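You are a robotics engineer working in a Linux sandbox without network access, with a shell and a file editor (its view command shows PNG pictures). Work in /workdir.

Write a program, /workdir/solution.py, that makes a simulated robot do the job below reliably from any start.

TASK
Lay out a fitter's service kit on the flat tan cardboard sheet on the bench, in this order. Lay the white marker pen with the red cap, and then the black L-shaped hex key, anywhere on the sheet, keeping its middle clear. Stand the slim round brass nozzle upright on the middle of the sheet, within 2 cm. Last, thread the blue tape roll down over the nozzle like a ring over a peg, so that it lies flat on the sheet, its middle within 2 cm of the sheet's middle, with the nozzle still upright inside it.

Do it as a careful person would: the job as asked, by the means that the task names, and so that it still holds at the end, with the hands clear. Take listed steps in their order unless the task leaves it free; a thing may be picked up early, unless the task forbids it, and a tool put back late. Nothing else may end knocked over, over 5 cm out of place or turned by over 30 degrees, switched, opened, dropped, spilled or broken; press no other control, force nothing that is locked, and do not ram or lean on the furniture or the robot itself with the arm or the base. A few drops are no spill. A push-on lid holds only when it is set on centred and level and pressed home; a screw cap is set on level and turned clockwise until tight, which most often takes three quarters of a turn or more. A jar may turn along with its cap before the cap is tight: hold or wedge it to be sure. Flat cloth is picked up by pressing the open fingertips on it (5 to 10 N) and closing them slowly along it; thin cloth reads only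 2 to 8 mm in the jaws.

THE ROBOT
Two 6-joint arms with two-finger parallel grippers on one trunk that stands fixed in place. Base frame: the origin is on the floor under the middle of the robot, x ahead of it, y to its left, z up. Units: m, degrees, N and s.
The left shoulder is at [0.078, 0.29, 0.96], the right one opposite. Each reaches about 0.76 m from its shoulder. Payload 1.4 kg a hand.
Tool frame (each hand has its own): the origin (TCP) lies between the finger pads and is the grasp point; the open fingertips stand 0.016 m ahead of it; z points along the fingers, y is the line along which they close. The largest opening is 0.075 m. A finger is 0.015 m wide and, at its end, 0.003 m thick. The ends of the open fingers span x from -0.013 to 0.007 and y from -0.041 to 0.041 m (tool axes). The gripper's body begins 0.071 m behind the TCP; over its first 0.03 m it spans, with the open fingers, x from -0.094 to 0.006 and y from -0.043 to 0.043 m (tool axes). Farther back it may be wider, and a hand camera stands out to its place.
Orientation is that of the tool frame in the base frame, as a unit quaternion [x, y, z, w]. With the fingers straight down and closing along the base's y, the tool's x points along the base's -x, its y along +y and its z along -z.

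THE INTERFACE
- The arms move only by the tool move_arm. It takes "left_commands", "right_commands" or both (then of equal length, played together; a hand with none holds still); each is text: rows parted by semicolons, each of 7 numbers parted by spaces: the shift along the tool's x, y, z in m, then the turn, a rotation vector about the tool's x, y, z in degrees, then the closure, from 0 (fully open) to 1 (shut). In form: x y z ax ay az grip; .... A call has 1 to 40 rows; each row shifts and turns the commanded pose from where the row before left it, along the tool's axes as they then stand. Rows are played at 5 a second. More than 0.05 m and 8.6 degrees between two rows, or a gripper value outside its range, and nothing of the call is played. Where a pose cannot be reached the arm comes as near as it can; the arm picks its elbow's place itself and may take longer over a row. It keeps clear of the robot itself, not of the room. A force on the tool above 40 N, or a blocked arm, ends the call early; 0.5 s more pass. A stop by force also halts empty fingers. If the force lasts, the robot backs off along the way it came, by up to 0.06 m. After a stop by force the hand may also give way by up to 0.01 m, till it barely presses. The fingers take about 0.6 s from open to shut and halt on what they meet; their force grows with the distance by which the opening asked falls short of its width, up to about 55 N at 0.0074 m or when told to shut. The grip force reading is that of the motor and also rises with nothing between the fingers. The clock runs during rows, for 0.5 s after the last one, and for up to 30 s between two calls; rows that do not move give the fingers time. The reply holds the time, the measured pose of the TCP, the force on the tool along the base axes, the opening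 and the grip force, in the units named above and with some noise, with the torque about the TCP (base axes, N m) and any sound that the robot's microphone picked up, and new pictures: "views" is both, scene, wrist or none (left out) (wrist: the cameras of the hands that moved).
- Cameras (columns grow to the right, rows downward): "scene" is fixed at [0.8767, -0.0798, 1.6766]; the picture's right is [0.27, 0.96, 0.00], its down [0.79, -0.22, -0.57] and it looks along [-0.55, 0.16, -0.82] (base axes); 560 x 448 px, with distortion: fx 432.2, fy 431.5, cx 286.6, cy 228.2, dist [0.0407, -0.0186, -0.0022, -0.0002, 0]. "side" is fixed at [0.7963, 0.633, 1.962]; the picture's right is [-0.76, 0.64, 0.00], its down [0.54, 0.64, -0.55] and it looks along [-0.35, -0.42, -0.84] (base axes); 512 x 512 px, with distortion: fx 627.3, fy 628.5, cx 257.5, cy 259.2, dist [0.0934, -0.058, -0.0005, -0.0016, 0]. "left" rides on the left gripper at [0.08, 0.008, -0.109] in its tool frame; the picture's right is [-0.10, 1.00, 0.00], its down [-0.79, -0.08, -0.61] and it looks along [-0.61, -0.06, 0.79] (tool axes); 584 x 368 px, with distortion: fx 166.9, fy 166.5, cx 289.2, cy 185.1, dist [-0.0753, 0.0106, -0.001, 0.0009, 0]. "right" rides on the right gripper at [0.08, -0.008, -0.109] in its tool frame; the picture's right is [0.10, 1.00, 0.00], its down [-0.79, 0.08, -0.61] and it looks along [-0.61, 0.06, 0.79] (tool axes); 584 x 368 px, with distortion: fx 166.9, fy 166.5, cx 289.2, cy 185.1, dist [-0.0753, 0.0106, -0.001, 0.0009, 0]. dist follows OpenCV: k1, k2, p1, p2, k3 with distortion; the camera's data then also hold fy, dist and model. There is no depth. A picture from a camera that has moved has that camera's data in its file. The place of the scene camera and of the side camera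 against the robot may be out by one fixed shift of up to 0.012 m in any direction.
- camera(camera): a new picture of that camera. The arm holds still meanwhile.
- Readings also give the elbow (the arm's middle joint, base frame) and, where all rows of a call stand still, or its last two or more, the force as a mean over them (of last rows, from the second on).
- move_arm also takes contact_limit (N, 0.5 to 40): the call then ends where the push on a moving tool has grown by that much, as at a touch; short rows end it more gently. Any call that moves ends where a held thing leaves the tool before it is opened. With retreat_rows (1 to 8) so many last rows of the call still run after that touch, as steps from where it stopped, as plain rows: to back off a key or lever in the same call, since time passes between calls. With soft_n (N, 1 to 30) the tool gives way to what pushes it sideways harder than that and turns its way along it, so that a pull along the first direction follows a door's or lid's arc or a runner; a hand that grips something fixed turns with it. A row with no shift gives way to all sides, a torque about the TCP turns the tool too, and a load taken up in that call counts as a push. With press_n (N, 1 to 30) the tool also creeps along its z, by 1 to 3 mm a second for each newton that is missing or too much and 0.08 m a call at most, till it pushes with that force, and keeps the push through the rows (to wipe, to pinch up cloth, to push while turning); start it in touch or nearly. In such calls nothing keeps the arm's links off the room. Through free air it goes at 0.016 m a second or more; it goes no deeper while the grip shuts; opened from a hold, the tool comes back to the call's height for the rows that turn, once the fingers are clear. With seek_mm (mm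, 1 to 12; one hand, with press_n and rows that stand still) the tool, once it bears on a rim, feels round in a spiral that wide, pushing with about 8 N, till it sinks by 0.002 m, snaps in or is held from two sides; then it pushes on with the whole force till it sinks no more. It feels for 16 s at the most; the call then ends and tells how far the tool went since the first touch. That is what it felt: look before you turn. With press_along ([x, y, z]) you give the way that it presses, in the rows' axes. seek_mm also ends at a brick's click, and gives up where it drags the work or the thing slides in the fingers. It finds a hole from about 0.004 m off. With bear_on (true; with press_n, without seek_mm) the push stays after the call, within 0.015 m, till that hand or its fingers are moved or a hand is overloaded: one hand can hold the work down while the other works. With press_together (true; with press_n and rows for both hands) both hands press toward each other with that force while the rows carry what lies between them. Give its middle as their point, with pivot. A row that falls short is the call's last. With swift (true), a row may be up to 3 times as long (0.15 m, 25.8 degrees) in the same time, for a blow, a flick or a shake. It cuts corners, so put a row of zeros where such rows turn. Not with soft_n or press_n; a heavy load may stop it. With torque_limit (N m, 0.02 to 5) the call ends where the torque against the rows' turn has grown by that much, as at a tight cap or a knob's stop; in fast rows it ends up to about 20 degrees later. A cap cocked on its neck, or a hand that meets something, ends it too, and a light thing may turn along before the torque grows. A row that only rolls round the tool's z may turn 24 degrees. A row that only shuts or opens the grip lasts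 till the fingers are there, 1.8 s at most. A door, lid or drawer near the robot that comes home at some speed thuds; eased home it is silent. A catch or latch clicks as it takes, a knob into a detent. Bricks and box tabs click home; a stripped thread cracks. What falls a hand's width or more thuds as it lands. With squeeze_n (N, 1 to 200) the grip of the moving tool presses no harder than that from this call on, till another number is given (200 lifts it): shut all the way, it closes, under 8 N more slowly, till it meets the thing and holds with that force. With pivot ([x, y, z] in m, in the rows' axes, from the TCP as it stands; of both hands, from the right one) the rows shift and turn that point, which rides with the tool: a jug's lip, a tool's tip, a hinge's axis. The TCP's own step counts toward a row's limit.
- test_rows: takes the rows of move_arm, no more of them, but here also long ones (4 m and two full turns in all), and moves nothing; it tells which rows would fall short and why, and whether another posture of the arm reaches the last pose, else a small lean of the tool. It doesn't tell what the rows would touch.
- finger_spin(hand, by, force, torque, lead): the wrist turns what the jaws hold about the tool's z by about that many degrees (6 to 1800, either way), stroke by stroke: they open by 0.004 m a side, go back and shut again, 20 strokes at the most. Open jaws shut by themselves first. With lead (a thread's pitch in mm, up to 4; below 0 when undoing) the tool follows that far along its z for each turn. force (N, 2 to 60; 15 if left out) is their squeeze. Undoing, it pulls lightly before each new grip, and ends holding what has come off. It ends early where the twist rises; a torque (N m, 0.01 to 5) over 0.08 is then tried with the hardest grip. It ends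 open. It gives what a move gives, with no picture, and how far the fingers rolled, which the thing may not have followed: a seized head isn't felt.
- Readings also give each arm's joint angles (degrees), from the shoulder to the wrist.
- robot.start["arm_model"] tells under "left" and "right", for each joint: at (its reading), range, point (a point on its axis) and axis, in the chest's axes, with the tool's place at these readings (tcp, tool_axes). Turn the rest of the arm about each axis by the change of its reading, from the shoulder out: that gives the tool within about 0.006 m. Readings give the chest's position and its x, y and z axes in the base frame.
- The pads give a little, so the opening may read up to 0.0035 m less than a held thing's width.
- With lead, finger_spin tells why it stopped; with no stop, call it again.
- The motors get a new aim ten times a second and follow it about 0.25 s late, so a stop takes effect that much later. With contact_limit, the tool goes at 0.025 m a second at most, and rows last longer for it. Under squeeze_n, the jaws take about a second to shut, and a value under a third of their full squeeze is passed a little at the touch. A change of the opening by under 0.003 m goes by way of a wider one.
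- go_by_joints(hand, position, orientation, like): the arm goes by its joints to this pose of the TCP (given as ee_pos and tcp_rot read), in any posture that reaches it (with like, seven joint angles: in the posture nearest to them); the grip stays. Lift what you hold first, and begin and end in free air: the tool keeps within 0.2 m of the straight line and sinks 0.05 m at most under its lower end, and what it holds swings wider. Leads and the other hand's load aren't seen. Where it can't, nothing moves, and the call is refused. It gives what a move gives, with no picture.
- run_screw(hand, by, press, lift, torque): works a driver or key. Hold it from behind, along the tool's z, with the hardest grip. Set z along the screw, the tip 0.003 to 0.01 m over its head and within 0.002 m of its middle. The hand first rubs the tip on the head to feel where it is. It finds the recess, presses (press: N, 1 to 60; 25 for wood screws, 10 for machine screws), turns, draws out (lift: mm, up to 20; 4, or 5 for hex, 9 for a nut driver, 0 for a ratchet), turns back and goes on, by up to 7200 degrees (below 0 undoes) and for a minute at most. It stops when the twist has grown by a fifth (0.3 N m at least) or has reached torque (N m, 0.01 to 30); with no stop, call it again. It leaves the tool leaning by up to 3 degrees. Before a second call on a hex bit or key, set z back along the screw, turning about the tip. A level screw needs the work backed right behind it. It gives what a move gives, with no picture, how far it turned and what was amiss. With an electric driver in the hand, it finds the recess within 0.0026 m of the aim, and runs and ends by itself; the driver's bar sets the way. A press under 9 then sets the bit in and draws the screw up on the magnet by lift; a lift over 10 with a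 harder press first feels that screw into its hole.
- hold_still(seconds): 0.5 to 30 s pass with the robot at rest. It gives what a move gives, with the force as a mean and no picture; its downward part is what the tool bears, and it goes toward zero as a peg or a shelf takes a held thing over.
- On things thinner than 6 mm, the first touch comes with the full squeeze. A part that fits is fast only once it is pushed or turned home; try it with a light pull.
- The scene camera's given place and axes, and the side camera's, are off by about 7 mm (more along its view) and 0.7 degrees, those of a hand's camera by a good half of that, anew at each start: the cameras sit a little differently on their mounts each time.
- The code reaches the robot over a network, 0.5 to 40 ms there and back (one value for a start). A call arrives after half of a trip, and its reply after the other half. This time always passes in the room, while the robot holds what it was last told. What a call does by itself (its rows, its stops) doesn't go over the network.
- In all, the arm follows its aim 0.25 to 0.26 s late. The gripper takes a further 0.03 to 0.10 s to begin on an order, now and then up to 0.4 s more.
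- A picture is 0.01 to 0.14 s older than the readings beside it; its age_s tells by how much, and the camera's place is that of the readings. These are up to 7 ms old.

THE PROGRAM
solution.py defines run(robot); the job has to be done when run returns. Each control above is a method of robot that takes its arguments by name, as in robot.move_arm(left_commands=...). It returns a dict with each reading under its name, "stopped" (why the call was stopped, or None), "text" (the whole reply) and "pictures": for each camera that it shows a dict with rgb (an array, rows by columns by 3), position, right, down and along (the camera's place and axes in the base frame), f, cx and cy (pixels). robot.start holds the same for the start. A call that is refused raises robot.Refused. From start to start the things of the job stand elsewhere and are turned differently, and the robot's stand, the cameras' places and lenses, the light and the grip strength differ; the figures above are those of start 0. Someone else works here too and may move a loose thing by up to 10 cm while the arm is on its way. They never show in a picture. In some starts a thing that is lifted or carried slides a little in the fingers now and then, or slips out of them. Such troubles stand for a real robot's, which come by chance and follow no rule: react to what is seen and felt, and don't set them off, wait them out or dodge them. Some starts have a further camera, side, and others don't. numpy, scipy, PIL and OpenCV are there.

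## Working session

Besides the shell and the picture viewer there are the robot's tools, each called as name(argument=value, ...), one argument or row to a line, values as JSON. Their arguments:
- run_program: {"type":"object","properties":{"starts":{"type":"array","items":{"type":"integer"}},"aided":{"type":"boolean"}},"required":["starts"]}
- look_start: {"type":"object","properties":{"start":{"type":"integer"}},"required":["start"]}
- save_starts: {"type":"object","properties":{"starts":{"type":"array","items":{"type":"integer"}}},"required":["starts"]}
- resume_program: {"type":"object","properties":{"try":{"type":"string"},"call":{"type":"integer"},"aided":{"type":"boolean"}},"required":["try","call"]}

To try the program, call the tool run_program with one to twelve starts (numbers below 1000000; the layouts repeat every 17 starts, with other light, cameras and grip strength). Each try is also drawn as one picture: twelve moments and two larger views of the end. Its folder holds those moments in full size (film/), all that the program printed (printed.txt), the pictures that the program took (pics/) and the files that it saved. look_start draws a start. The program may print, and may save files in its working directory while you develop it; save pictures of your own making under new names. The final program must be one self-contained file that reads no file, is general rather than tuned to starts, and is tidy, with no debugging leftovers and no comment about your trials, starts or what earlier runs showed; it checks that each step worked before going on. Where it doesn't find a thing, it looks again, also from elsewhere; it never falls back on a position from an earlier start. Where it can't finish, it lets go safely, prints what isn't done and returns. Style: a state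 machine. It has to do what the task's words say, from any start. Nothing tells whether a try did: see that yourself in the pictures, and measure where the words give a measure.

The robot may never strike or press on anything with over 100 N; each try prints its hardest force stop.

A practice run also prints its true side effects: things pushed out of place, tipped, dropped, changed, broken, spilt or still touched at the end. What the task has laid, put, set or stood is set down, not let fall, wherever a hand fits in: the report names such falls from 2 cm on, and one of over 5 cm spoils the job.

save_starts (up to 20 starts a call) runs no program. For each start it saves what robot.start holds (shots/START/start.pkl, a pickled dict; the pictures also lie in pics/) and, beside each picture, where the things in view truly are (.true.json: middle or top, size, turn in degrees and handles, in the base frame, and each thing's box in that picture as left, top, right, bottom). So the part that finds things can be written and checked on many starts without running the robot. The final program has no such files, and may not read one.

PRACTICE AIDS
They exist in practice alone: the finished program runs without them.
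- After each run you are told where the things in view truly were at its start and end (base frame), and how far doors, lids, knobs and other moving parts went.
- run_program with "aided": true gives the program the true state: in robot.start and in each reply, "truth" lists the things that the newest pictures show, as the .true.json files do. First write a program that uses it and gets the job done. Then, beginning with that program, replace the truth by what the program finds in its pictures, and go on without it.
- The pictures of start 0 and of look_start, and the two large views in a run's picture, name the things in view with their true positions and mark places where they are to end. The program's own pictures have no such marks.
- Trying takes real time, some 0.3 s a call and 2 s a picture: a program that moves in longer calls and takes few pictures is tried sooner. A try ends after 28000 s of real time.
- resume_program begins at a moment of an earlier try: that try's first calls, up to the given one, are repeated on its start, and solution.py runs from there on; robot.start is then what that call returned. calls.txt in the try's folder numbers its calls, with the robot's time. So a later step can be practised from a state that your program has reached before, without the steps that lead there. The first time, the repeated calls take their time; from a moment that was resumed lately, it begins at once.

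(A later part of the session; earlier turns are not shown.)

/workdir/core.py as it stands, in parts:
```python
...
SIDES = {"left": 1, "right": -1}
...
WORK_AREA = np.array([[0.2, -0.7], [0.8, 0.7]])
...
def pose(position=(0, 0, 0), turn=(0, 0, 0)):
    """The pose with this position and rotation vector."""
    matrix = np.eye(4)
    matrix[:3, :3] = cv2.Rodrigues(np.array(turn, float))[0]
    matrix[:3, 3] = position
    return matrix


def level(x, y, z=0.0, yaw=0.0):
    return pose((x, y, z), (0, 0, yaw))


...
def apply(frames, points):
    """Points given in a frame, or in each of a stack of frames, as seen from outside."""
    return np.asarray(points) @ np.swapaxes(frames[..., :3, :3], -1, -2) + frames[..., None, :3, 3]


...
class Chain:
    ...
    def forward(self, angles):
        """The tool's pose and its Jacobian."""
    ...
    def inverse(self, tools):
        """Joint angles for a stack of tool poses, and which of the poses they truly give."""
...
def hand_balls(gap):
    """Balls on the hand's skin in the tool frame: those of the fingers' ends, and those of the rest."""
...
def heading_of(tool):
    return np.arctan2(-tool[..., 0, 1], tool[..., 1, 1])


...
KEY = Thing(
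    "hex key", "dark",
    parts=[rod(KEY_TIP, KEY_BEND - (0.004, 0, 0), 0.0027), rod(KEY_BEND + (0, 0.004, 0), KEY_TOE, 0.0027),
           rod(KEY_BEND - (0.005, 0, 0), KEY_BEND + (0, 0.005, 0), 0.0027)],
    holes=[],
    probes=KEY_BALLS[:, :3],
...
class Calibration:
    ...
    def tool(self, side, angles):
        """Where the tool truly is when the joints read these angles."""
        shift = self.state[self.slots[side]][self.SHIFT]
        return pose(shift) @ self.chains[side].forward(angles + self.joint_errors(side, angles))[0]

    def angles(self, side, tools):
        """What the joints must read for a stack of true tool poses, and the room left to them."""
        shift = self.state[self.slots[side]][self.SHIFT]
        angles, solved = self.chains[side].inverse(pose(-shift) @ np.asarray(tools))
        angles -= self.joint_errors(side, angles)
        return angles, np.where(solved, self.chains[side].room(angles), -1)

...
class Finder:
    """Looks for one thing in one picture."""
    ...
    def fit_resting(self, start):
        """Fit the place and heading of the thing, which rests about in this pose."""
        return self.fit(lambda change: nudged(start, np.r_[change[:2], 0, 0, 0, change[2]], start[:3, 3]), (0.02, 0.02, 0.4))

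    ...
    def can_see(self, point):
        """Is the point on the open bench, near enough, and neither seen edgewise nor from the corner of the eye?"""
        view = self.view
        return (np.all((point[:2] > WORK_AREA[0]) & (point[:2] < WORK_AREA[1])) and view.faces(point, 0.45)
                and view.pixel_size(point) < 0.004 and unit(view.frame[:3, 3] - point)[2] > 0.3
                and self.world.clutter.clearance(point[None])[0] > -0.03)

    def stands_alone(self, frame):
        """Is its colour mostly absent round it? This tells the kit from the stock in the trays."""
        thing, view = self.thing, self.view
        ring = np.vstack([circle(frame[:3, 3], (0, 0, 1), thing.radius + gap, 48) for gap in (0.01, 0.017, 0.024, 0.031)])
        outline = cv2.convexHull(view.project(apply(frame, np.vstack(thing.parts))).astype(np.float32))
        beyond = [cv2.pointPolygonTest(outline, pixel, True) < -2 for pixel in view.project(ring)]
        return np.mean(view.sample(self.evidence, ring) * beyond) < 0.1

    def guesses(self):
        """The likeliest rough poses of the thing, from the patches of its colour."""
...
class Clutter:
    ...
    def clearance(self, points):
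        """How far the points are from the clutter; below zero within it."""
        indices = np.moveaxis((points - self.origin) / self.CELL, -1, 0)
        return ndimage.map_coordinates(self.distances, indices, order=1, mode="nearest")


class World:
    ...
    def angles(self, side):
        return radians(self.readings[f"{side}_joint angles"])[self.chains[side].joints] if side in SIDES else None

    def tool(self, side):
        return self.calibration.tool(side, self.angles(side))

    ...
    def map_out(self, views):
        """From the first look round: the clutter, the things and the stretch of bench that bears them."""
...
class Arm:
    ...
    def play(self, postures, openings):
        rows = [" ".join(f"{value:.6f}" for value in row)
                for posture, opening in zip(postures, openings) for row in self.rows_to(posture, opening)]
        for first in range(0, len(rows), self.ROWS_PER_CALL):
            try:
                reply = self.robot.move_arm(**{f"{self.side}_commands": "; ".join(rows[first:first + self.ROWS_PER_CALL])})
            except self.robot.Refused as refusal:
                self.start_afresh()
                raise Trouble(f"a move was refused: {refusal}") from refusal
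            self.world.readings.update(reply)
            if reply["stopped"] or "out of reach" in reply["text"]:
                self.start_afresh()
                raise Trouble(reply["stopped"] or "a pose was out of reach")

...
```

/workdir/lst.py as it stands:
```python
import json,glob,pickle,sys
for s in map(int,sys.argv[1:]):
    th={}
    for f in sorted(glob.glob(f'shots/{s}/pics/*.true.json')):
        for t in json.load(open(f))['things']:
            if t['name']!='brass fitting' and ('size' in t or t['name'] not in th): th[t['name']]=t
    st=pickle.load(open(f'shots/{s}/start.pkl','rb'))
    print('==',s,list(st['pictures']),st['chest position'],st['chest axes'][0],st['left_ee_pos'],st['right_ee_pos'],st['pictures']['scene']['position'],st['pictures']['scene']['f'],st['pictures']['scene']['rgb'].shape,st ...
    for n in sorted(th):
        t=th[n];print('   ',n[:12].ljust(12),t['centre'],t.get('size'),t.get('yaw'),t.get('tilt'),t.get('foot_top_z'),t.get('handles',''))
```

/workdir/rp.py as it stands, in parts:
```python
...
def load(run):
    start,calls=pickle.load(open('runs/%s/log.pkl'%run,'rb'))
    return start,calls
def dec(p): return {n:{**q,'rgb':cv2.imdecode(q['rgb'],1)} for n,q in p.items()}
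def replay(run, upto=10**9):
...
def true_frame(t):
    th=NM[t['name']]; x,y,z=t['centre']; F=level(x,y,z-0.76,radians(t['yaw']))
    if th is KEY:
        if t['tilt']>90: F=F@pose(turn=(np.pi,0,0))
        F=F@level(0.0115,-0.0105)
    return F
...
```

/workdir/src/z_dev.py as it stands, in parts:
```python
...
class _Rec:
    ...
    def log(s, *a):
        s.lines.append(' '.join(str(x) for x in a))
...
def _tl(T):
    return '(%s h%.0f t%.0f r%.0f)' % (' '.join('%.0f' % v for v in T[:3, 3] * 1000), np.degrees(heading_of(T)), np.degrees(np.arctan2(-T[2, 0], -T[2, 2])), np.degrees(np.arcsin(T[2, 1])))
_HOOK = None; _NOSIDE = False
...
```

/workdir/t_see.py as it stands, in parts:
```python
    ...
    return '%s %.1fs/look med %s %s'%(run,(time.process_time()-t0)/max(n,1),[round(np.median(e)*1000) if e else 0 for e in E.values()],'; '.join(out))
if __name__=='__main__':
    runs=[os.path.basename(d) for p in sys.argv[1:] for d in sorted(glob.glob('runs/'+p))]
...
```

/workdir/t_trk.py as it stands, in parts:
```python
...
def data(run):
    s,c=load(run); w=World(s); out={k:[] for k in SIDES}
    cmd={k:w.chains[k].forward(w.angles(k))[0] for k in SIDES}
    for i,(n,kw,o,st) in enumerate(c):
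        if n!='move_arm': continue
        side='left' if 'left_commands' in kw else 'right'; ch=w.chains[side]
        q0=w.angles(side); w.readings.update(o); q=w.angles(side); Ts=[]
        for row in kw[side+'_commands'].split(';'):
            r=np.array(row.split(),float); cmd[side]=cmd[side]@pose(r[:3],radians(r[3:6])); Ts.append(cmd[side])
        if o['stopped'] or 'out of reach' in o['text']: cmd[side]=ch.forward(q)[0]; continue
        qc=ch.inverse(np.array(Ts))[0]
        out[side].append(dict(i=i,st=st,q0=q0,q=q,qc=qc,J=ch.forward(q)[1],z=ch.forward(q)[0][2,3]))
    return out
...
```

```bash
cd /workdir && cat > tr.sh <<'E'
#!/bin/bash
# context round the troubles of a run
grep -B${2:-2} -A${3:-1} -E "TROUBLE [^T]" runs/$1/log.txt | sed -E 's/ cpu[0-9.]+//; s/ -> [A-Z_]+$//' | cut -c1-165
E
chmod +x tr.sh; ./tr.sh 012_start21 3 0| head -40; export OMP_NUM_THREADS=1; python ev.py 012_start21 | tr ';' '\n' | grep -v slide | tr '\n' ';'
```

```text
#15 27s survey  l sheet(524 -104 3 y-6 t0)tap(511 168 13 y15 t0) mar(483 318 9 y-131 t0) bra(545 -300 25 y-1 t0)
#15 27s plan mar l target(480 315 16 h49 t20 r0) open 0.044
#18 32s approach mar l at(484 317 9 y-132 t0) TRUE(482 318 9 y-131 t0)
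#21 36s descend mar l at(484 317 9 y-132 t0) TRUE(459 401 10 y-144 t108) -> TROUBLE the marker pen is not between the fingers
--
#132 176s plan hex r target(617 -406 16 h-47 t25 r-0) open 0.022
#135 182s approach hex r at(611 -445 3 y44 t0) TRUE(610 -447 2 y43 t0)
#138 185s descend hex r at(608 -444 3 y44 t0) TRUE(610 -447 2 y43 t0)
#139 186s grasp hex r tool(632 -408 37 h-47 t29 r2) off[16. -3. 21.] gap 21.8 held(624 -448 24 y43 t4) TRUE(610 -447 2 y43 t0) -> TROUBLE the hand is held up
--
#143 190s plan hex r target(620 -407 16 h-46 t25 r-0) open 0.022
#146 192s approach hex r at(610 -448 3 y44 t0) TRUE(610 -447 2 y43 t0)
#149 195s descend hex r at(608 -447 3 y44 t0) TRUE(610 -447 2 y43 t0)
#159 206s grasp hex r tool(616 -409 60 h-46 t25 r-1) off[ 1. -2. 44.] gap 0.2 held(607 -448 44 y44 t1) TRUE(610 -447 2 y43 t0) INH[17.  3. 38.] -> TROUBLE the hex ke
--
#236 292s plan bra r target(558 -251 16 h74 t10 r0) open 0.042 DETOUR
#240 300s approach bra r at(556 -262 11 y-106 t97) TRUE(552 -280 25 y-77 t0)
#243 303s descend bra r at(556 -262 11 y-107 t97) TRUE(552 -280 25 y-77 t0)
#250 310s grasp bra r tool(557 -250 23 h73 t10 r0) off[-3.  1.  7.] gap 0.0 held(553 -262 17 y-109 t97) TRUE(552 -280 25 y-77 t0) -> TROUBLE the brass nozzle is not 
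--
#301 384s approach tap r at(515 -47 15 y-9 t0) TRUE(526 -48 26 y144 t11)
#301 384s plan tap l target(467 -49 23 h-79 t40 r0) open 0.034
#306 396s approach tap l at(515 -47 15 y101 t0) TRUE(526 -48 26 y144 t11)
#309 400s descend tap l at(514 -48 15 y101 t0) TRUE(525 -48 26 y144 t12) -> TROUBLE the tape roll is not between the fingers
#313 404s recover tap l at(512 -44 15 y-1 t0) TRUE(523 -45 26 y143 t12)
#313 404s plan tap r target(474 -72 24 h119 t25 r0) open 0.034
#318 416s approach tap r at(512 -44 15 y119 t0) TRUE(523 -45 26 y143 t12)
#321 420s descend tap r at(511 -44 15 y119 t0) TRUE(523 -45 26 y143 t12) -> TROUBLE the tape roll is not between the fingers
#325 424s recover tap r at(513 -44 15 y3 t0) TRUE(524 -45 26 y142 t12)
#325 424s plan tap r target(466 -51 24 h93 t20 r0) open 0.034
#328 428s approach tap r at(512 -43 15 y93 t0) TRUE(524 -45 26 y142 t12)
#331 432s descend tap r at(512 -43 15 y93 t0) TRUE(524 -44 26 y140 t11) -> TROUBLE the tape roll is not between the fingers
#335 436s recover tap r at(515 -43 15 y-4 t0) TRUE(526 -44 26 y140 t11)
#335 436s plan tap l target(483 -78 24 h-34 t35 r-0) open 0.034
#340 447s approach tap l at(514 -43 15 y146 t0) TRUE(526 -44 26 y140 t11)
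#343 451s descend tap l at(514 -43 15 y146 t0) TRUE(525 -45 26 y140 t12) -> TROUBLE the tape roll is not between the fingers
--
#352 468s approach tap r at(521 -39 15 y35 t0) TRUE(522 -45 26 y136 t11)
#352 468s plan tap l target(478 -60 24 h-55 t35 r-0) open 0.034
#357 482s approach tap l at(511 -44 15 y125 t0) TRUE(522 -45 26 y136 t11)
012_start21 #20 descend:mark moved marker [-23.  83.   1.] yaw-13 t108; #137 descend:hex  moved bench  [ 7. -3.  0.] yaw+0 t0; #137 descend:hex  moved cardbo [ 7. -3.  0.] yaw+0 t0; #141 recover:hex  moved bench  [ 7. -4.  0.] yaw-1 t0; #141 recover:hex  moved cardbo [ 7. -3.  0.] yaw-1 t0; #161 recover:hex  moved hex ke [-36.  17.   0.] yaw+17 t0; #252 recover:bras moved hex ke [ 8. -2.  0.] yaw+3 t0; #275 release:bras moved corrug [-6. -3.  0.] yaw+1 t0; #295 recover:tape moved marker [  2. -10.  -2.] yaw+0 t174; #377 grasp:tape r moved marker [-2.  8.  0.] yaw+3 t144; #394 release:tape moved marker [  4. -14.  -1.] yaw+1 t145;
```

```bash
cd /workdir && export OMP_NUM_THREADS=1; python lst.py 4 | cut -c1-110 | tail -n +2; grep hex runs/006_start4/log.txt | cut -c1-150 | sed -n 2,6p; sed -n 5,28p runs/012_start21/log.txt | cut -c1-130; cat > t_map.py <<'E'
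from rp import *
def world(run,upto=None):
    views=[]
    for i,st,vs,w,tr in replay(run,upto or 10**9):
        if st.startswith('survey'):
            views+=vs
            if vs[0].name not in SIDES:
                w.map_out(views)
                if not upto: break
    return w,views,tr
if __name__=='__main__':
    ims=[]
    for run in sys.argv[1:]:
        w,views,tr=world(run); S=w.clutter.solid
        H=(S*np.arange(1,S.shape[2]+1)).max(2); im=cv2.applyColorMap((H*19).astype(np.uint8),cv2.COLORMAP_JET); k=6
        im=cv2.resize(im,None,fx=k,fy=k,interpolation=cv2.INTER_NEAREST)
        for t in tr.values():
            if 'size' in t:
                P=apply(level(*t['centre'],radians(t['yaw'])),np.array([(-1,-1,0),(1,-1,0),(1,1,0),(-1,1,0)])*np.array(t['size'])/2)
                cv2.polylines(im,[(((P[:,:2]-WORK_AREA[0])/0.01+0.5)*k)[:,::-1].astype(np.int32)],True,(255,255,255),1)
        ims.append(im[15*k:])
    cv2.imwrite('v/a.png',np.vstack(ims))
E
python t_map.py 012_start21 012_start41; python - <<'E'
from rp import *
s,c=load('012_start21'); a=cv2.imread('v/a.png')
p=dec(c[133][2]['pictures'])['scene']['rgb'][...,::-1][180:400,0:200]
cv2.imwrite('v/a.png',np.hstack([a,cv2.resize(p,None,fx=a.shape[0]/220,fy=a.shape[0]/220)]))
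E
```

```text
    brass nozzle [0.544, -0.301, 0.785] [0.022, 0.022, 0.05] -71.0 0 [0.76, 0.81] 
    corrugated l [0.524, -0.104, 0.761] [0.17, 0.32, 0.003] 174.0 0 [0.76, 0.763] 
    hex key      [0.594, -0.447, 0.762] [0.095, 0.036, 0.005] 43.0 0 [0.76, 0.765] [[0.597, -0.465, 0.762]]
    marker pen   [0.482, 0.318, 0.769] [0.135, 0.02, 0.018] -131.0 0 [0.76, 0.778] 
    masking tape [0.511, 0.168, 0.772] [0.112, 0.112, 0.025] -168.0 0 [0.76, 0.785] 
#53 73s cpu0.3 plan hex r target(589.6 -470.4 15.1 h43 t40 r0) open 0.030 -> APPROACH
#57 76s cpu1.1 approach hex r at(610.8 -444.5 2.5 y43 t0) sheet(525.0 -105.1 3.0 y-6 t0) TRUE ([0.594, -0.447, 0.762], 43.0, 0, None) -> GRASP
#71 91s cpu0.1 grasp hex r tool(594.0 -468.3 18.7 h43 t40 r-0) off[1.9 0.6 3.6] gap 4.5 held(610.8 -444.5 2.5 y43 t0) -> LIFT
#73 92s cpu0.1 lift hex r tool(593.4 -468.6 35.4 h43 t40 r0) off[ 1.3  0.3 20.4] gap 4.5 held(610.1 -444.8 19.3 y43 t1) TRUE ([0.595, -0.448, 0.762], 
#77 96s cpu0.8 carry hex r tool(510.8 -237.4 35.9 h8 t40 r-0) off[ 1.8 -0.7 14.2] gap 4.4 held(538.0 -227.5 19.5 y8 t0) TRUE ([0.523, -0.221, 0.778], 
#25 40s cpu0.6 recover mar l  TRUE(459 401 10 y-144 t108) -> CHOOSE
#30 44s cpu1.0 search mar l sheet(524 -104 3 y-6 t0)tap(511 167 13 y25 t0) bra(543 -300 25 y-0 t0) mar(461 399 9 y-143 t0) -> CHOO
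#30 44s cpu0.4 plan mar l target(457 396 16 h37 t20 r0) open 0.044 -> APPROACH
#33 48s cpu0.5 approach mar l at(459 400 9 y-143 t0) TRUE(459 401 10 y-144 t108) -> DESCEND
#36 52s cpu0.1 descend mar l at(460 400 9 y-144 t0) TRUE(459 401 10 y-144 t108) -> GRASP
#51 69s cpu0.4 grasp mar l tool(469 318 82 h24 t19 r1) off[-61. 310.  61.] gap 0.0 held(474 320 73 y-156 t1) TRUE(457 402 53 y-144
#55 72s cpu0.7 recover mar l at(473 320 9 y-154 t0) TRUE(471 322 10 y-155 t108) -> CHOOSE
#55 72s cpu0.6 plan mar l target(467 317 16 h26 t30 r0) open 0.044 -> APPROACH
#58 75s cpu0.7 approach mar l at(473 320 9 y-155 t0) TRUE(471 322 10 y-155 t108) -> DESCEND
#61 78s cpu0.1 descend mar l at(472 320 9 y-155 t0) TRUE(471 322 10 y-155 t108) -> GRASP
#71 89s cpu0.2 grasp mar l tool(466 319 63 h26 t30 r-0) off[-0.  2. 47.] gap 15.4 held(470 321 54 y-154 t0) TRUE(471 321 53 y-155 
#74 92s cpu0.7 carry mar l tool(531 6 62 h9 t30 r0) off[-1.  2. 41.] gap 15.4 held(535 7 53 y-171 t0) TRUE(534 7 56 y-171 t104) IN
#82 101s cpu0.1 set_down mar l tool(531 4 19 h9 t30 r-0) off[-1. -1. -2.] gap 15.4 held(535 5 10 y-171 t0) -> RELEASE
#88 107s cpu0.6 release mar l at(536 3 12 y-172 t0) sheet(525 -104 3 y-6 t0) TRUE(533 5 13 y-172 t108) -> CHOOSE
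#132 176s cpu5.7 search hex r sheet(523 -104 3 y-6 t0)tap(510 160 13 y64 t0) bra(544 -298 25 y-4 t0) mar(534 3 12 y-171 t0) hex(60
#132 176s cpu0.2 plan hex r target(617 -406 16 h-47 t25 r-0) open 0.022 -> APPROACH
#135 182s cpu0.4 approach hex r at(611 -445 3 y44 t0) TRUE(610 -447 2 y43 t0) -> DESCEND
#138 185s cpu0.1 descend hex r at(608 -444 3 y44 t0) TRUE(610 -447 2 y43 t0) -> GRASP
#139 186s cpu0.0 grasp hex r tool(632 -408 37 h-47 t29 r2) off[16. -3. 21.] gap 21.8 held(624 -448 24 y43 t4) TRUE(610 -447 2 y43 
#143 190s cpu0.5 recover hex r at(611 -447 3 y44 t0) TRUE(610 -447 2 y43 t0) -> CHOOSE
#143 190s cpu0.2 plan hex r target(620 -407 16 h-46 t25 r-0) open 0.022 -> APPROACH
#146 192s cpu0.5 approach hex r at(610 -448 3 y44 t0) TRUE(610 -447 2 y43 t0) -> DESCEND
#149 195s cpu0.1 descend hex r at(608 -447 3 y44 t0) TRUE(610 -447 2 y43 t0) -> GRASP
#159 206s cpu0.0 grasp hex r tool(616 -409 60 h-46 t25 r-1) off[ 1. -2. 44.] gap 0.2 held(607 -448 44 y44 t1) TRUE(610 -447 2 y43 
```

View /workdir/v/a.png

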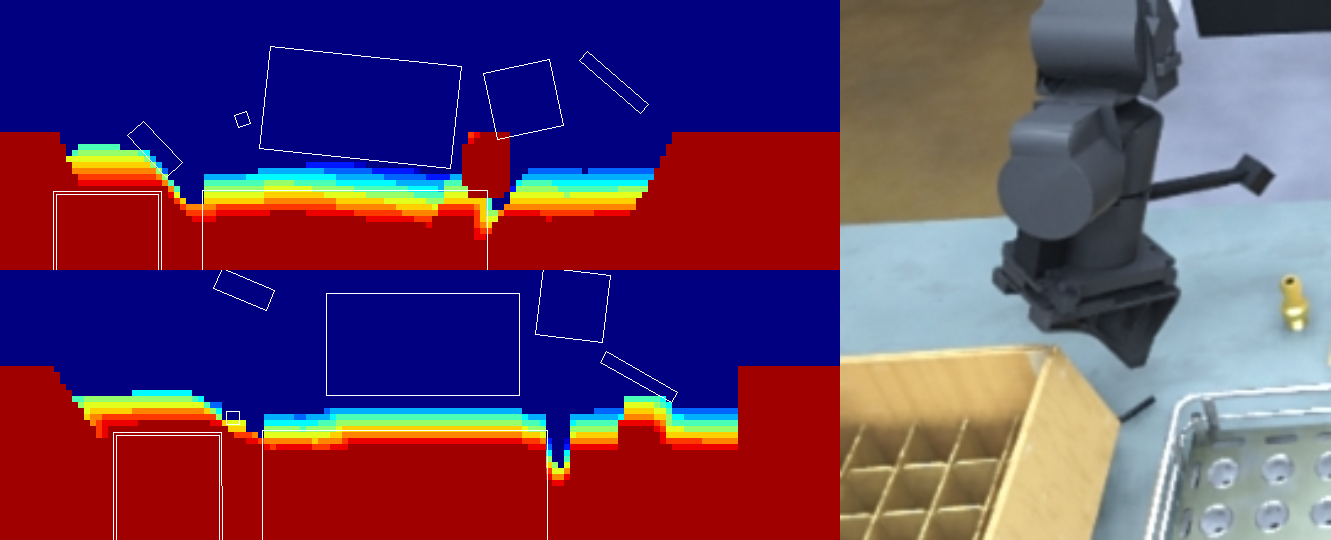

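```bash
cd /workdir && export OMP_NUM_THREADS=1; python - <<'E'
from t_map import *
rows=[]
for run in ('012_start21','012_start41'):
    w,views,tr=world(run); ims=[]
    for v in (views[2],views[5]):
        im=v.rgb.copy(); m=v.bare>0; e=cv2.morphologyEx(v.bare,cv2.MORPH_GRADIENT,np.ones((2,2)))>0; im[e]=(255,0,0); ims.append(cv2.resize(im[:int(im.shape[0]*0.75)],(700,330)))
        print(run,v.name,v.frame[:3,3].round(3))
    rows.append(np.hstack(ims))
    f=Finder(w,KEY,views[2]); F=true_frame(tr['hex key']); s=f.fit_resting(F); print(s.likeness,s.visible,s.weight,f.can_see(F[:3,3]),f.stands_alone(F),w.clutter.clearance(F[None,:3,3]),len(f.guesses()))
cv2.imwrite('v/a.png',np.vstack(rows)[...,::-1])
E
```

```text
012_start21 right [ 0.415 -0.436  0.226]
012_start21 left [0.415 0.233 0.218]
0.9394973516464233 1.0 0.36100793943450116 True False [0.0141828] 0
012_start41 right [ 0.356 -0.335  0.227]
012_start41 left [0.353 0.338 0.228]
0.0 0.0 -0.0 True True [0.20337155] 0[ WARN:0@4.911] global loadsave.cpp:1063 imwrite_ Unsupported depth image for selected encoder is fallbacked to CV_8U.
```

View /workdir/v/a.png

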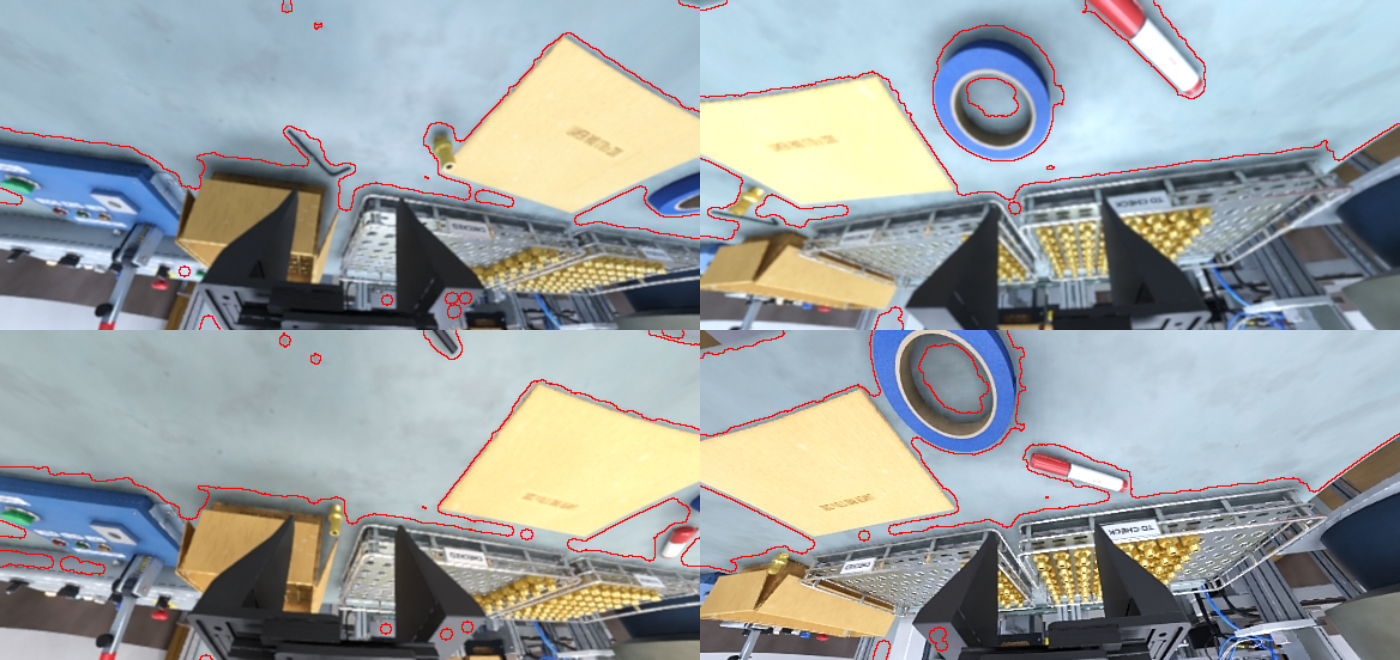

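```bash
cd /workdir && export OMP_NUM_THREADS=1; python ev.py 012_start41 | tr ';' '\n' | grep -v slide | tr '\n' ';'; echo; grep -n "" runs/012_start41/log.txt | sed -n '29,58p' | sed -E 's/ cpu[0-9.]+//; s/ -> [A-Z_]+$//; s/^[0-9]+://' | cut -c1-175
```

```text
012_start41 #21 descend:mark moved marker [ 57. -73.   1.] yaw+20 t90; #66 grasp:marker moved corrug [-5.  4.  0.] yaw+1 t0; #119 STOP in row 7 (right hand): the held thing left the tool;; #122 recover:hex  moved hex ke [ 2. 10.  0.] yaw+2 t2; #286 recover:bras moved brass  [-15.  16.   0.] yaw-202 t97; #307 carry:brass  moved marker [65. 19.  0.] yaw-1 t126; #307 carry:brass  moved corrug [62. 19.  0.] yaw-1 t0; #307 carry:brass  moved hex ke [60. 19.  0.] yaw+0 t0; #383 descend:tape moved maskin [-11.   6.  -9.] yaw-357 t12; #437 grasp:tape r moved marker [  2. -11.  -1.] yaw+1 t162;
#127 153s approach hex r at(431 -184 3 y-144 t0) TRUE(433 -185 4 y-143 t2)
#130 156s descend hex r at(431 -183 3 y-144 t0) TRUE(433 -185 4 y-143 t2)
#139 166s grasp hex r tool(425 -181 62 h36 t25 r0) off[ 2.  2. 46.] gap 4.8 held(432 -182 47 y-144 t0) TRUE(435 -183 49 y-144 t3) INH[-2. -2. -1.]
#142 169s carry hex r tool(458 -99 61 h-14 t25 r-0) off[-2.  1. 41.] gap 4.8 held(462 -105 47 y166 t0) TRUE(464 -105 48 y166 t3) INH[-3.  0. -0.]
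#150 177s set_down hex r tool(462 -98 21 h-15 t25 r0) off[1. 1. 0.] gap 4.8 held(465 -105 6 y165 t0)
#156 184s release hex r at(466 -105 6 y165 t0) sheet(464 4 3 y0 t0) TRUE(467 -105 5 y165 t0)
#156 184s plan bra r target(580 -315 25 h-23 t35 r0) open 0.050
#160 188s approach bra r at(588 -317 25 y-23 t0) TRUE(592 -317 25 y0 t0)
#163 192s descend bra r at(585 -314 25 y-23 t0) TRUE(592 -317 25 y0 t0)
#176 209s grasp bra r tool(561 -280 110 h-24 t9 r7) off[ 106. -288.   86.] gap 0.0 held(570 -284 110 y-21 t26) TRUE(590 -317 65 y0 t1) INH[-24. -27.  46.] -> TROUBLE TEST drop
#180 212s recover bra r at(598 -306 11 y141 t97) TRUE(600 -305 11 y60 t97)
#180 212s plan bra r target(604 -311 14 h-39 t45 r0) open 0.042 DETOUR
#183 217s approach bra r at(596 -303 10 y141 t97) TRUE(600 -305 11 y60 t97)
#186 221s descend bra r at(594 -300 10 y143 t97) TRUE(600 -305 11 y60 t97)
#198 234s grasp bra r tool(597 -300 55 h-36 t44 r-1) off[-3.  5. 40.] gap 21.7 held(593 -297 52 y150 t98) TRUE(600 -302 50 y65 t98) INH[-5.  0.  8.]
#201 241s carry bra r tool(382 -216 53 h80 t45 r-0) off[ 1. -1. 40.] gap 21.7 held(381 -221 51 y-99 t97) TRUE(385 -218 48 y180 t98) INH[-0. -3.  4.]
#208 248s set_down bra r tool(380 -212 16 h80 t46 r0) off[-1.  3.  3.] gap 21.7 held(379 -217 14 y-100 t96)
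#212 253s release bra r at(385 -211 10 y-102 t97) sheet(464 4 3 y0 t0) TRUE(387 -214 11 y176 t97)
#212 253s plan bra l target(389 -188 15 h-102 t40 r0) open 0.042
#217 265s approach bra l at(384 -216 10 y-102 t97) TRUE(387 -214 11 y176 t97)
#224 272s descend bra l at(385 -213 10 y-102 t97) TRUE(387 -214 11 y176 t97)
#235 284s grasp bra l tool(394 -188 51 h-101 t40 r-0) off[ 5.  2. 36.] gap 13.9 held(390 -210 45 y-105 t97) TRUE(389 -210 44 y175 t96) INH[ 1. -1.  1.]
#235 284s carry bra l tool(394 -188 51 h-101 t40 r-0) off[ -62. -186.    1.] gap 13.9 held(390 -210 45 y-105 t97) TRUE(389 -210 44 y175 t96) INH[ 1. -1.  1.] -> TROUBLE the ar
#235 284s recover bra l at(390 -210 45 y-105 t97) TRUE(389 -210 44 y175 t96)
#238 285s carry bra l tool(388 -195 52 h-100 t40 r-1) off[ 4.  3. 36.] gap 13.9 held(384 -217 46 y-106 t96) TRUE(387 -216 46 y176 t96) INH[ 1.  3. -1.]
#249 297s set_down bra l tool(385 -200 16 h-100 t41 r1) off[ 1. -2. -0.] gap 13.9 held(381 -222 11 y-96 t97)
#253 302s release bra l at(382 -225 10 y-100 t97) sheet(463 2 3 y1 t0) TRUE(385 -222 11 y177 t97)
#253 302s plan bra l target(386 -201 14 h-100 t45 r-0) open 0.042
#256 304s approach bra l at(384 -240 10 y-100 t97) TRUE(385 -222 11 y177 t97)
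#256 304s plan bra l target(389 -216 14 h-100 t45 r-0) open 0.042
```

```bash
cd /workdir && ./tr.sh 012_start46 5 2 | head -14; sed -n '5,12p' runs/012_start49/log.txt | cut -c1-170
```

```text
#145 169s plan bra r target(417 -306 14 h24 t45 r-0) open 0.042
#149 174s approach bra r at(438 -295 10 y26 t97) TRUE(442 -297 11 y115 t97)
#152 177s descend bra r at(443 -292 10 y26 t97) TRUE(442 -297 11 y115 t97)
#162 187s grasp bra r tool(423 -301 62 h27 t45 r-0) off[ 1.  1. 47.] gap 14.3 held(442 -291 54 y25 t97) TRUE(441 -298 55 y115 t97) INH[ 2. -5. -3.]
#168 196s carry bra r tool(420 -66 125 h-80 t-51 r0) off[-1. -0. 40.] gap 14.3 held(418 -55 68 y100 t1) TRUE(420 -61 108 y21 t1) INH[ 27.   1. -30.]
#183 211s set_down bra r tool(420 -68 56 h-80 t-51 r-0) off[ -0.  -2. -29.] gap 14.3 held(418 -57 -1 y100 t0) -> TROUBLE the hand meets no ground
#183 211s recover bra r at(418 -55 68 y100 t1) TRUE(420 -61 108 y21 t1)
#186 215s carry bra r tool(409 -273 124 h-100 t-51 r0) off[ 0. -1. 42.] gap 14.3 held(411 -262 67 y80 t0) TRUE(413 -268 106 y2 t1) INH[ 26.   4. -29.]
#200 229s set_down bra r tool(406 -271 53 h-100 t-51 r-0) off[ -2.   1. -29.] gap 14.3 held(407 -259 -4 y80 t0) -> TROUBLE the hand meets no ground
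#201 230s recover bra r  TRUE(413 -268 106 y2 t1) -> TROUBLE the hand meets no ground
#205 234s recover bra r at(407 -266 25 y4 t0) TRUE(411 -267 25 y2 t0)
#205 234s plan bra r target(406 -271 25 h74 t20 r0) open 0.050
#36 54s cpu0.3 grasp mar l tool(462 115 89 h38 t10 r-12) off[-25. 107.  66.] gap 0.0 held(465 115 78 y38 t0) TRUE(538 307 50 y80 t5) INH[-173.  109.   36.] -> TROUBLE TES
#40 57s cpu0.5 recover mar l  TRUE(464 123 31 y38 t42) -> CHOOSE
#45 62s cpu0.7 search mar l sheet(493 -104 3 y2 t0)tap(487 135 12 y-8 t0) bra(579 -417 25 y-1 t0) hex(455 -346 3 y-156 t0) mar(482 95 9 y64 t0) -> CHOOSE
#45 62s cpu0.5 plan mar r target(474 63 23 h64 t40 r24) open 0.044 -> APPROACH
#48 68s cpu0.6 approach mar r  TRUE(464 123 31 y38 t42) -> SEARCH
#57 80s cpu1.3 search mar l sheet(493 -103 3 y2 t0)tap(489 137 12 y-10 t0) bra(576 -420 25 y1 t0) hex(454 -345 3 y-155 t0) mar(466 108 9 y50 t0) -> CHOOSE
#57 80s cpu0.5 plan mar r target(450 79 23 h50 t40 r24) open 0.044 -> APPROACH
#61 89s cpu0.6 approach mar r  TRUE(464 123 31 y38 t42) -> SEARCH
```

```bash
cd /workdir && export OMP_NUM_THREADS=1; sed -n '59,66p' runs/012_start41/log.txt | sed -E 's/ cpu[0-9.]+//; s/ -> [A-Z_]+$//' | cut -c1-175; cat > t_path.py <<'E'
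from rp import *
run,idx=sys.argv[1],int(sys.argv[2]); s,c=load(run)
for i,st,vs,w,tr in replay(run,idx): pass
n,kw,o,st=c[idx]; side='left' if 'left_commands' in kw else 'right'
r=dict(s)
for x in c[:idx]: r.update(x[2])
w.readings=r; ch=w.chains[side]; T=ch.forward(w.angles(side))[0]
for row in kw[side+'_commands'].split(';')[::1]:
    v=np.array(row.split(),float); T=T@pose(v[:3],radians(v[3:6])); q,ok=ch.inverse(T[None]); U=w.calibration.tool(side,q[0])
    e,b=hand_balls(0.02)
    print((U[:3,3]*1000).round(),'h%.0f t%.0f'%(np.degrees(heading_of(U)),np.degrees(np.arctan2(-U[2,0],-U[2,2]))),np.degrees(q[0]).round(),ok[0],'low %.0f'%((apply(U,b[:,:3])[:,2]-b[:,3]).min()*1000))
print(o[side+'_joint angles'],o['time_s'],r['time_s'],np.degrees([ch.low,ch.high]).round())
E
python t_path.py 012_start41 306
```

```text
#259 305s approach bra l at(380 -190 10 y77 t97) TRUE(385 -222 11 y177 t97)
#259 305s plan bra r target(374 -214 14 h77 t45 r-0) open 0.042
#264 317s approach bra r at(382 -220 10 y-100 t97) TRUE(385 -222 11 y177 t97)
#264 317s plan bra l target(386 -196 14 h-100 t45 r-0) open 0.042
#269 328s approach bra l at(381 -221 11 y-100 t97) TRUE(385 -222 11 y177 t97)
#273 333s descend bra l at(381 -217 11 y-100 t97) TRUE(385 -222 11 y177 t97)
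#284 345s grasp bra l tool(390 -193 58 h-100 t45 r-0) off[ 5. -0. 43.] gap 0.1 held(386 -218 54 y-102 t97) TRUE(385 -222 11 y177 t97) INH[27.  0. 33.] -> TROUBLE the brass noz
#288 349s recover bra l at(369 -204 10 y-108 t97) TRUE(370 -206 11 y-25 t97)
[ 372. -176.   40.] h-109 t37 [ 50.  71.  37.  57.  59. -51.] True low 60
[ 368. -169.   32.] h-110 t35 [ 50.  72.  35.  59.  60. -53.] True low 54
[ 366. -163.   32.] h-111 t32 [ 50.  72.  34.  62.  62. -54.] True low 55
[ 364. -155.   33.] h-112 t30 [ 51.  72.  33.  66.  64. -56.] True low 57
[ 362. -147.   37.] h-114 t26 [ 51.  72.  33.  69.  67. -58.] True low 62
[ 361. -138.   47.] h-116 t23 [ 52.  70.  32.  72.  70. -60.] True low 74
[ 356. -122.   43.] h-118 t17 [ 53.  70.  34.  74.  75. -62.] True low 72
[ 354. -109.   44.] h-120 t12 [ 54.  69.  36.  76.  80. -64.] True low 73
[353. -94.  44.] h-123 t6 [ 55.  67.  39.  77.  85. -66.] True low 75
[354. -79.  44.] h-126 t-1 [ 56.  66.  43.  77.  92. -68.] True low 75
[360. -67.  44.] h-129 t-8 [ 57.  65.  46.  77.  98. -70.] True low 70
[367. -55.  44.] h-132 t-15 [ 57.  64.  50.  75. 105. -72.] True low 64
[376. -43.  44.] h-135 t-22 [ 58.  64.  53.  73. 112. -74.] True low 59
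[388. -33.  44.] h-138 t-28 [ 58.  64.  57.  70. 119. -77.] True low 53
[403. -23.  44.] h-140 t-35 [ 58.  64.  60.  66. 126. -80.] True low 44
[416. -15.  47.] h-143 t-40 [ 57.  63.  64.  62. 132. -83.] True low 36
[428.  -9.  51.] h-145 t-45 [ 57.  63.  67.  57. 137. -86.] True low 31
[438.  -5.  54.] h-147 t-50 [ 56.  62.  70.  52. 141. -90.] True low 26
[447.  -1.  56.] h-148 t-53 [ 55.  62.  73.  46. 145. -94.] True low 22
[455.   3.  56.] h-149 t-56 [ 55.  61.  76.  40. 147. -97.] True low 16
[457.   4.  65.] h-150 t-57 [ 54.  60.  77.  40. 148. -98.] True low 24
[456.   4.  75.] h-150 t-57 [ 54.  59.  77.  42. 148. -98.] True low 33
[456.   4.  84.] h-150 t-57 [ 54.  58.  77.  43. 148. -98.] True low 43
[54.3, 57.5, 0.0, 76.3, 44.0, 146.1, -97.8] 373.0 367.4 [[-148.  -88.   22.  -88.    2. -118.]
 [ 173.  118.  175.   88.  178.  118.]]
```

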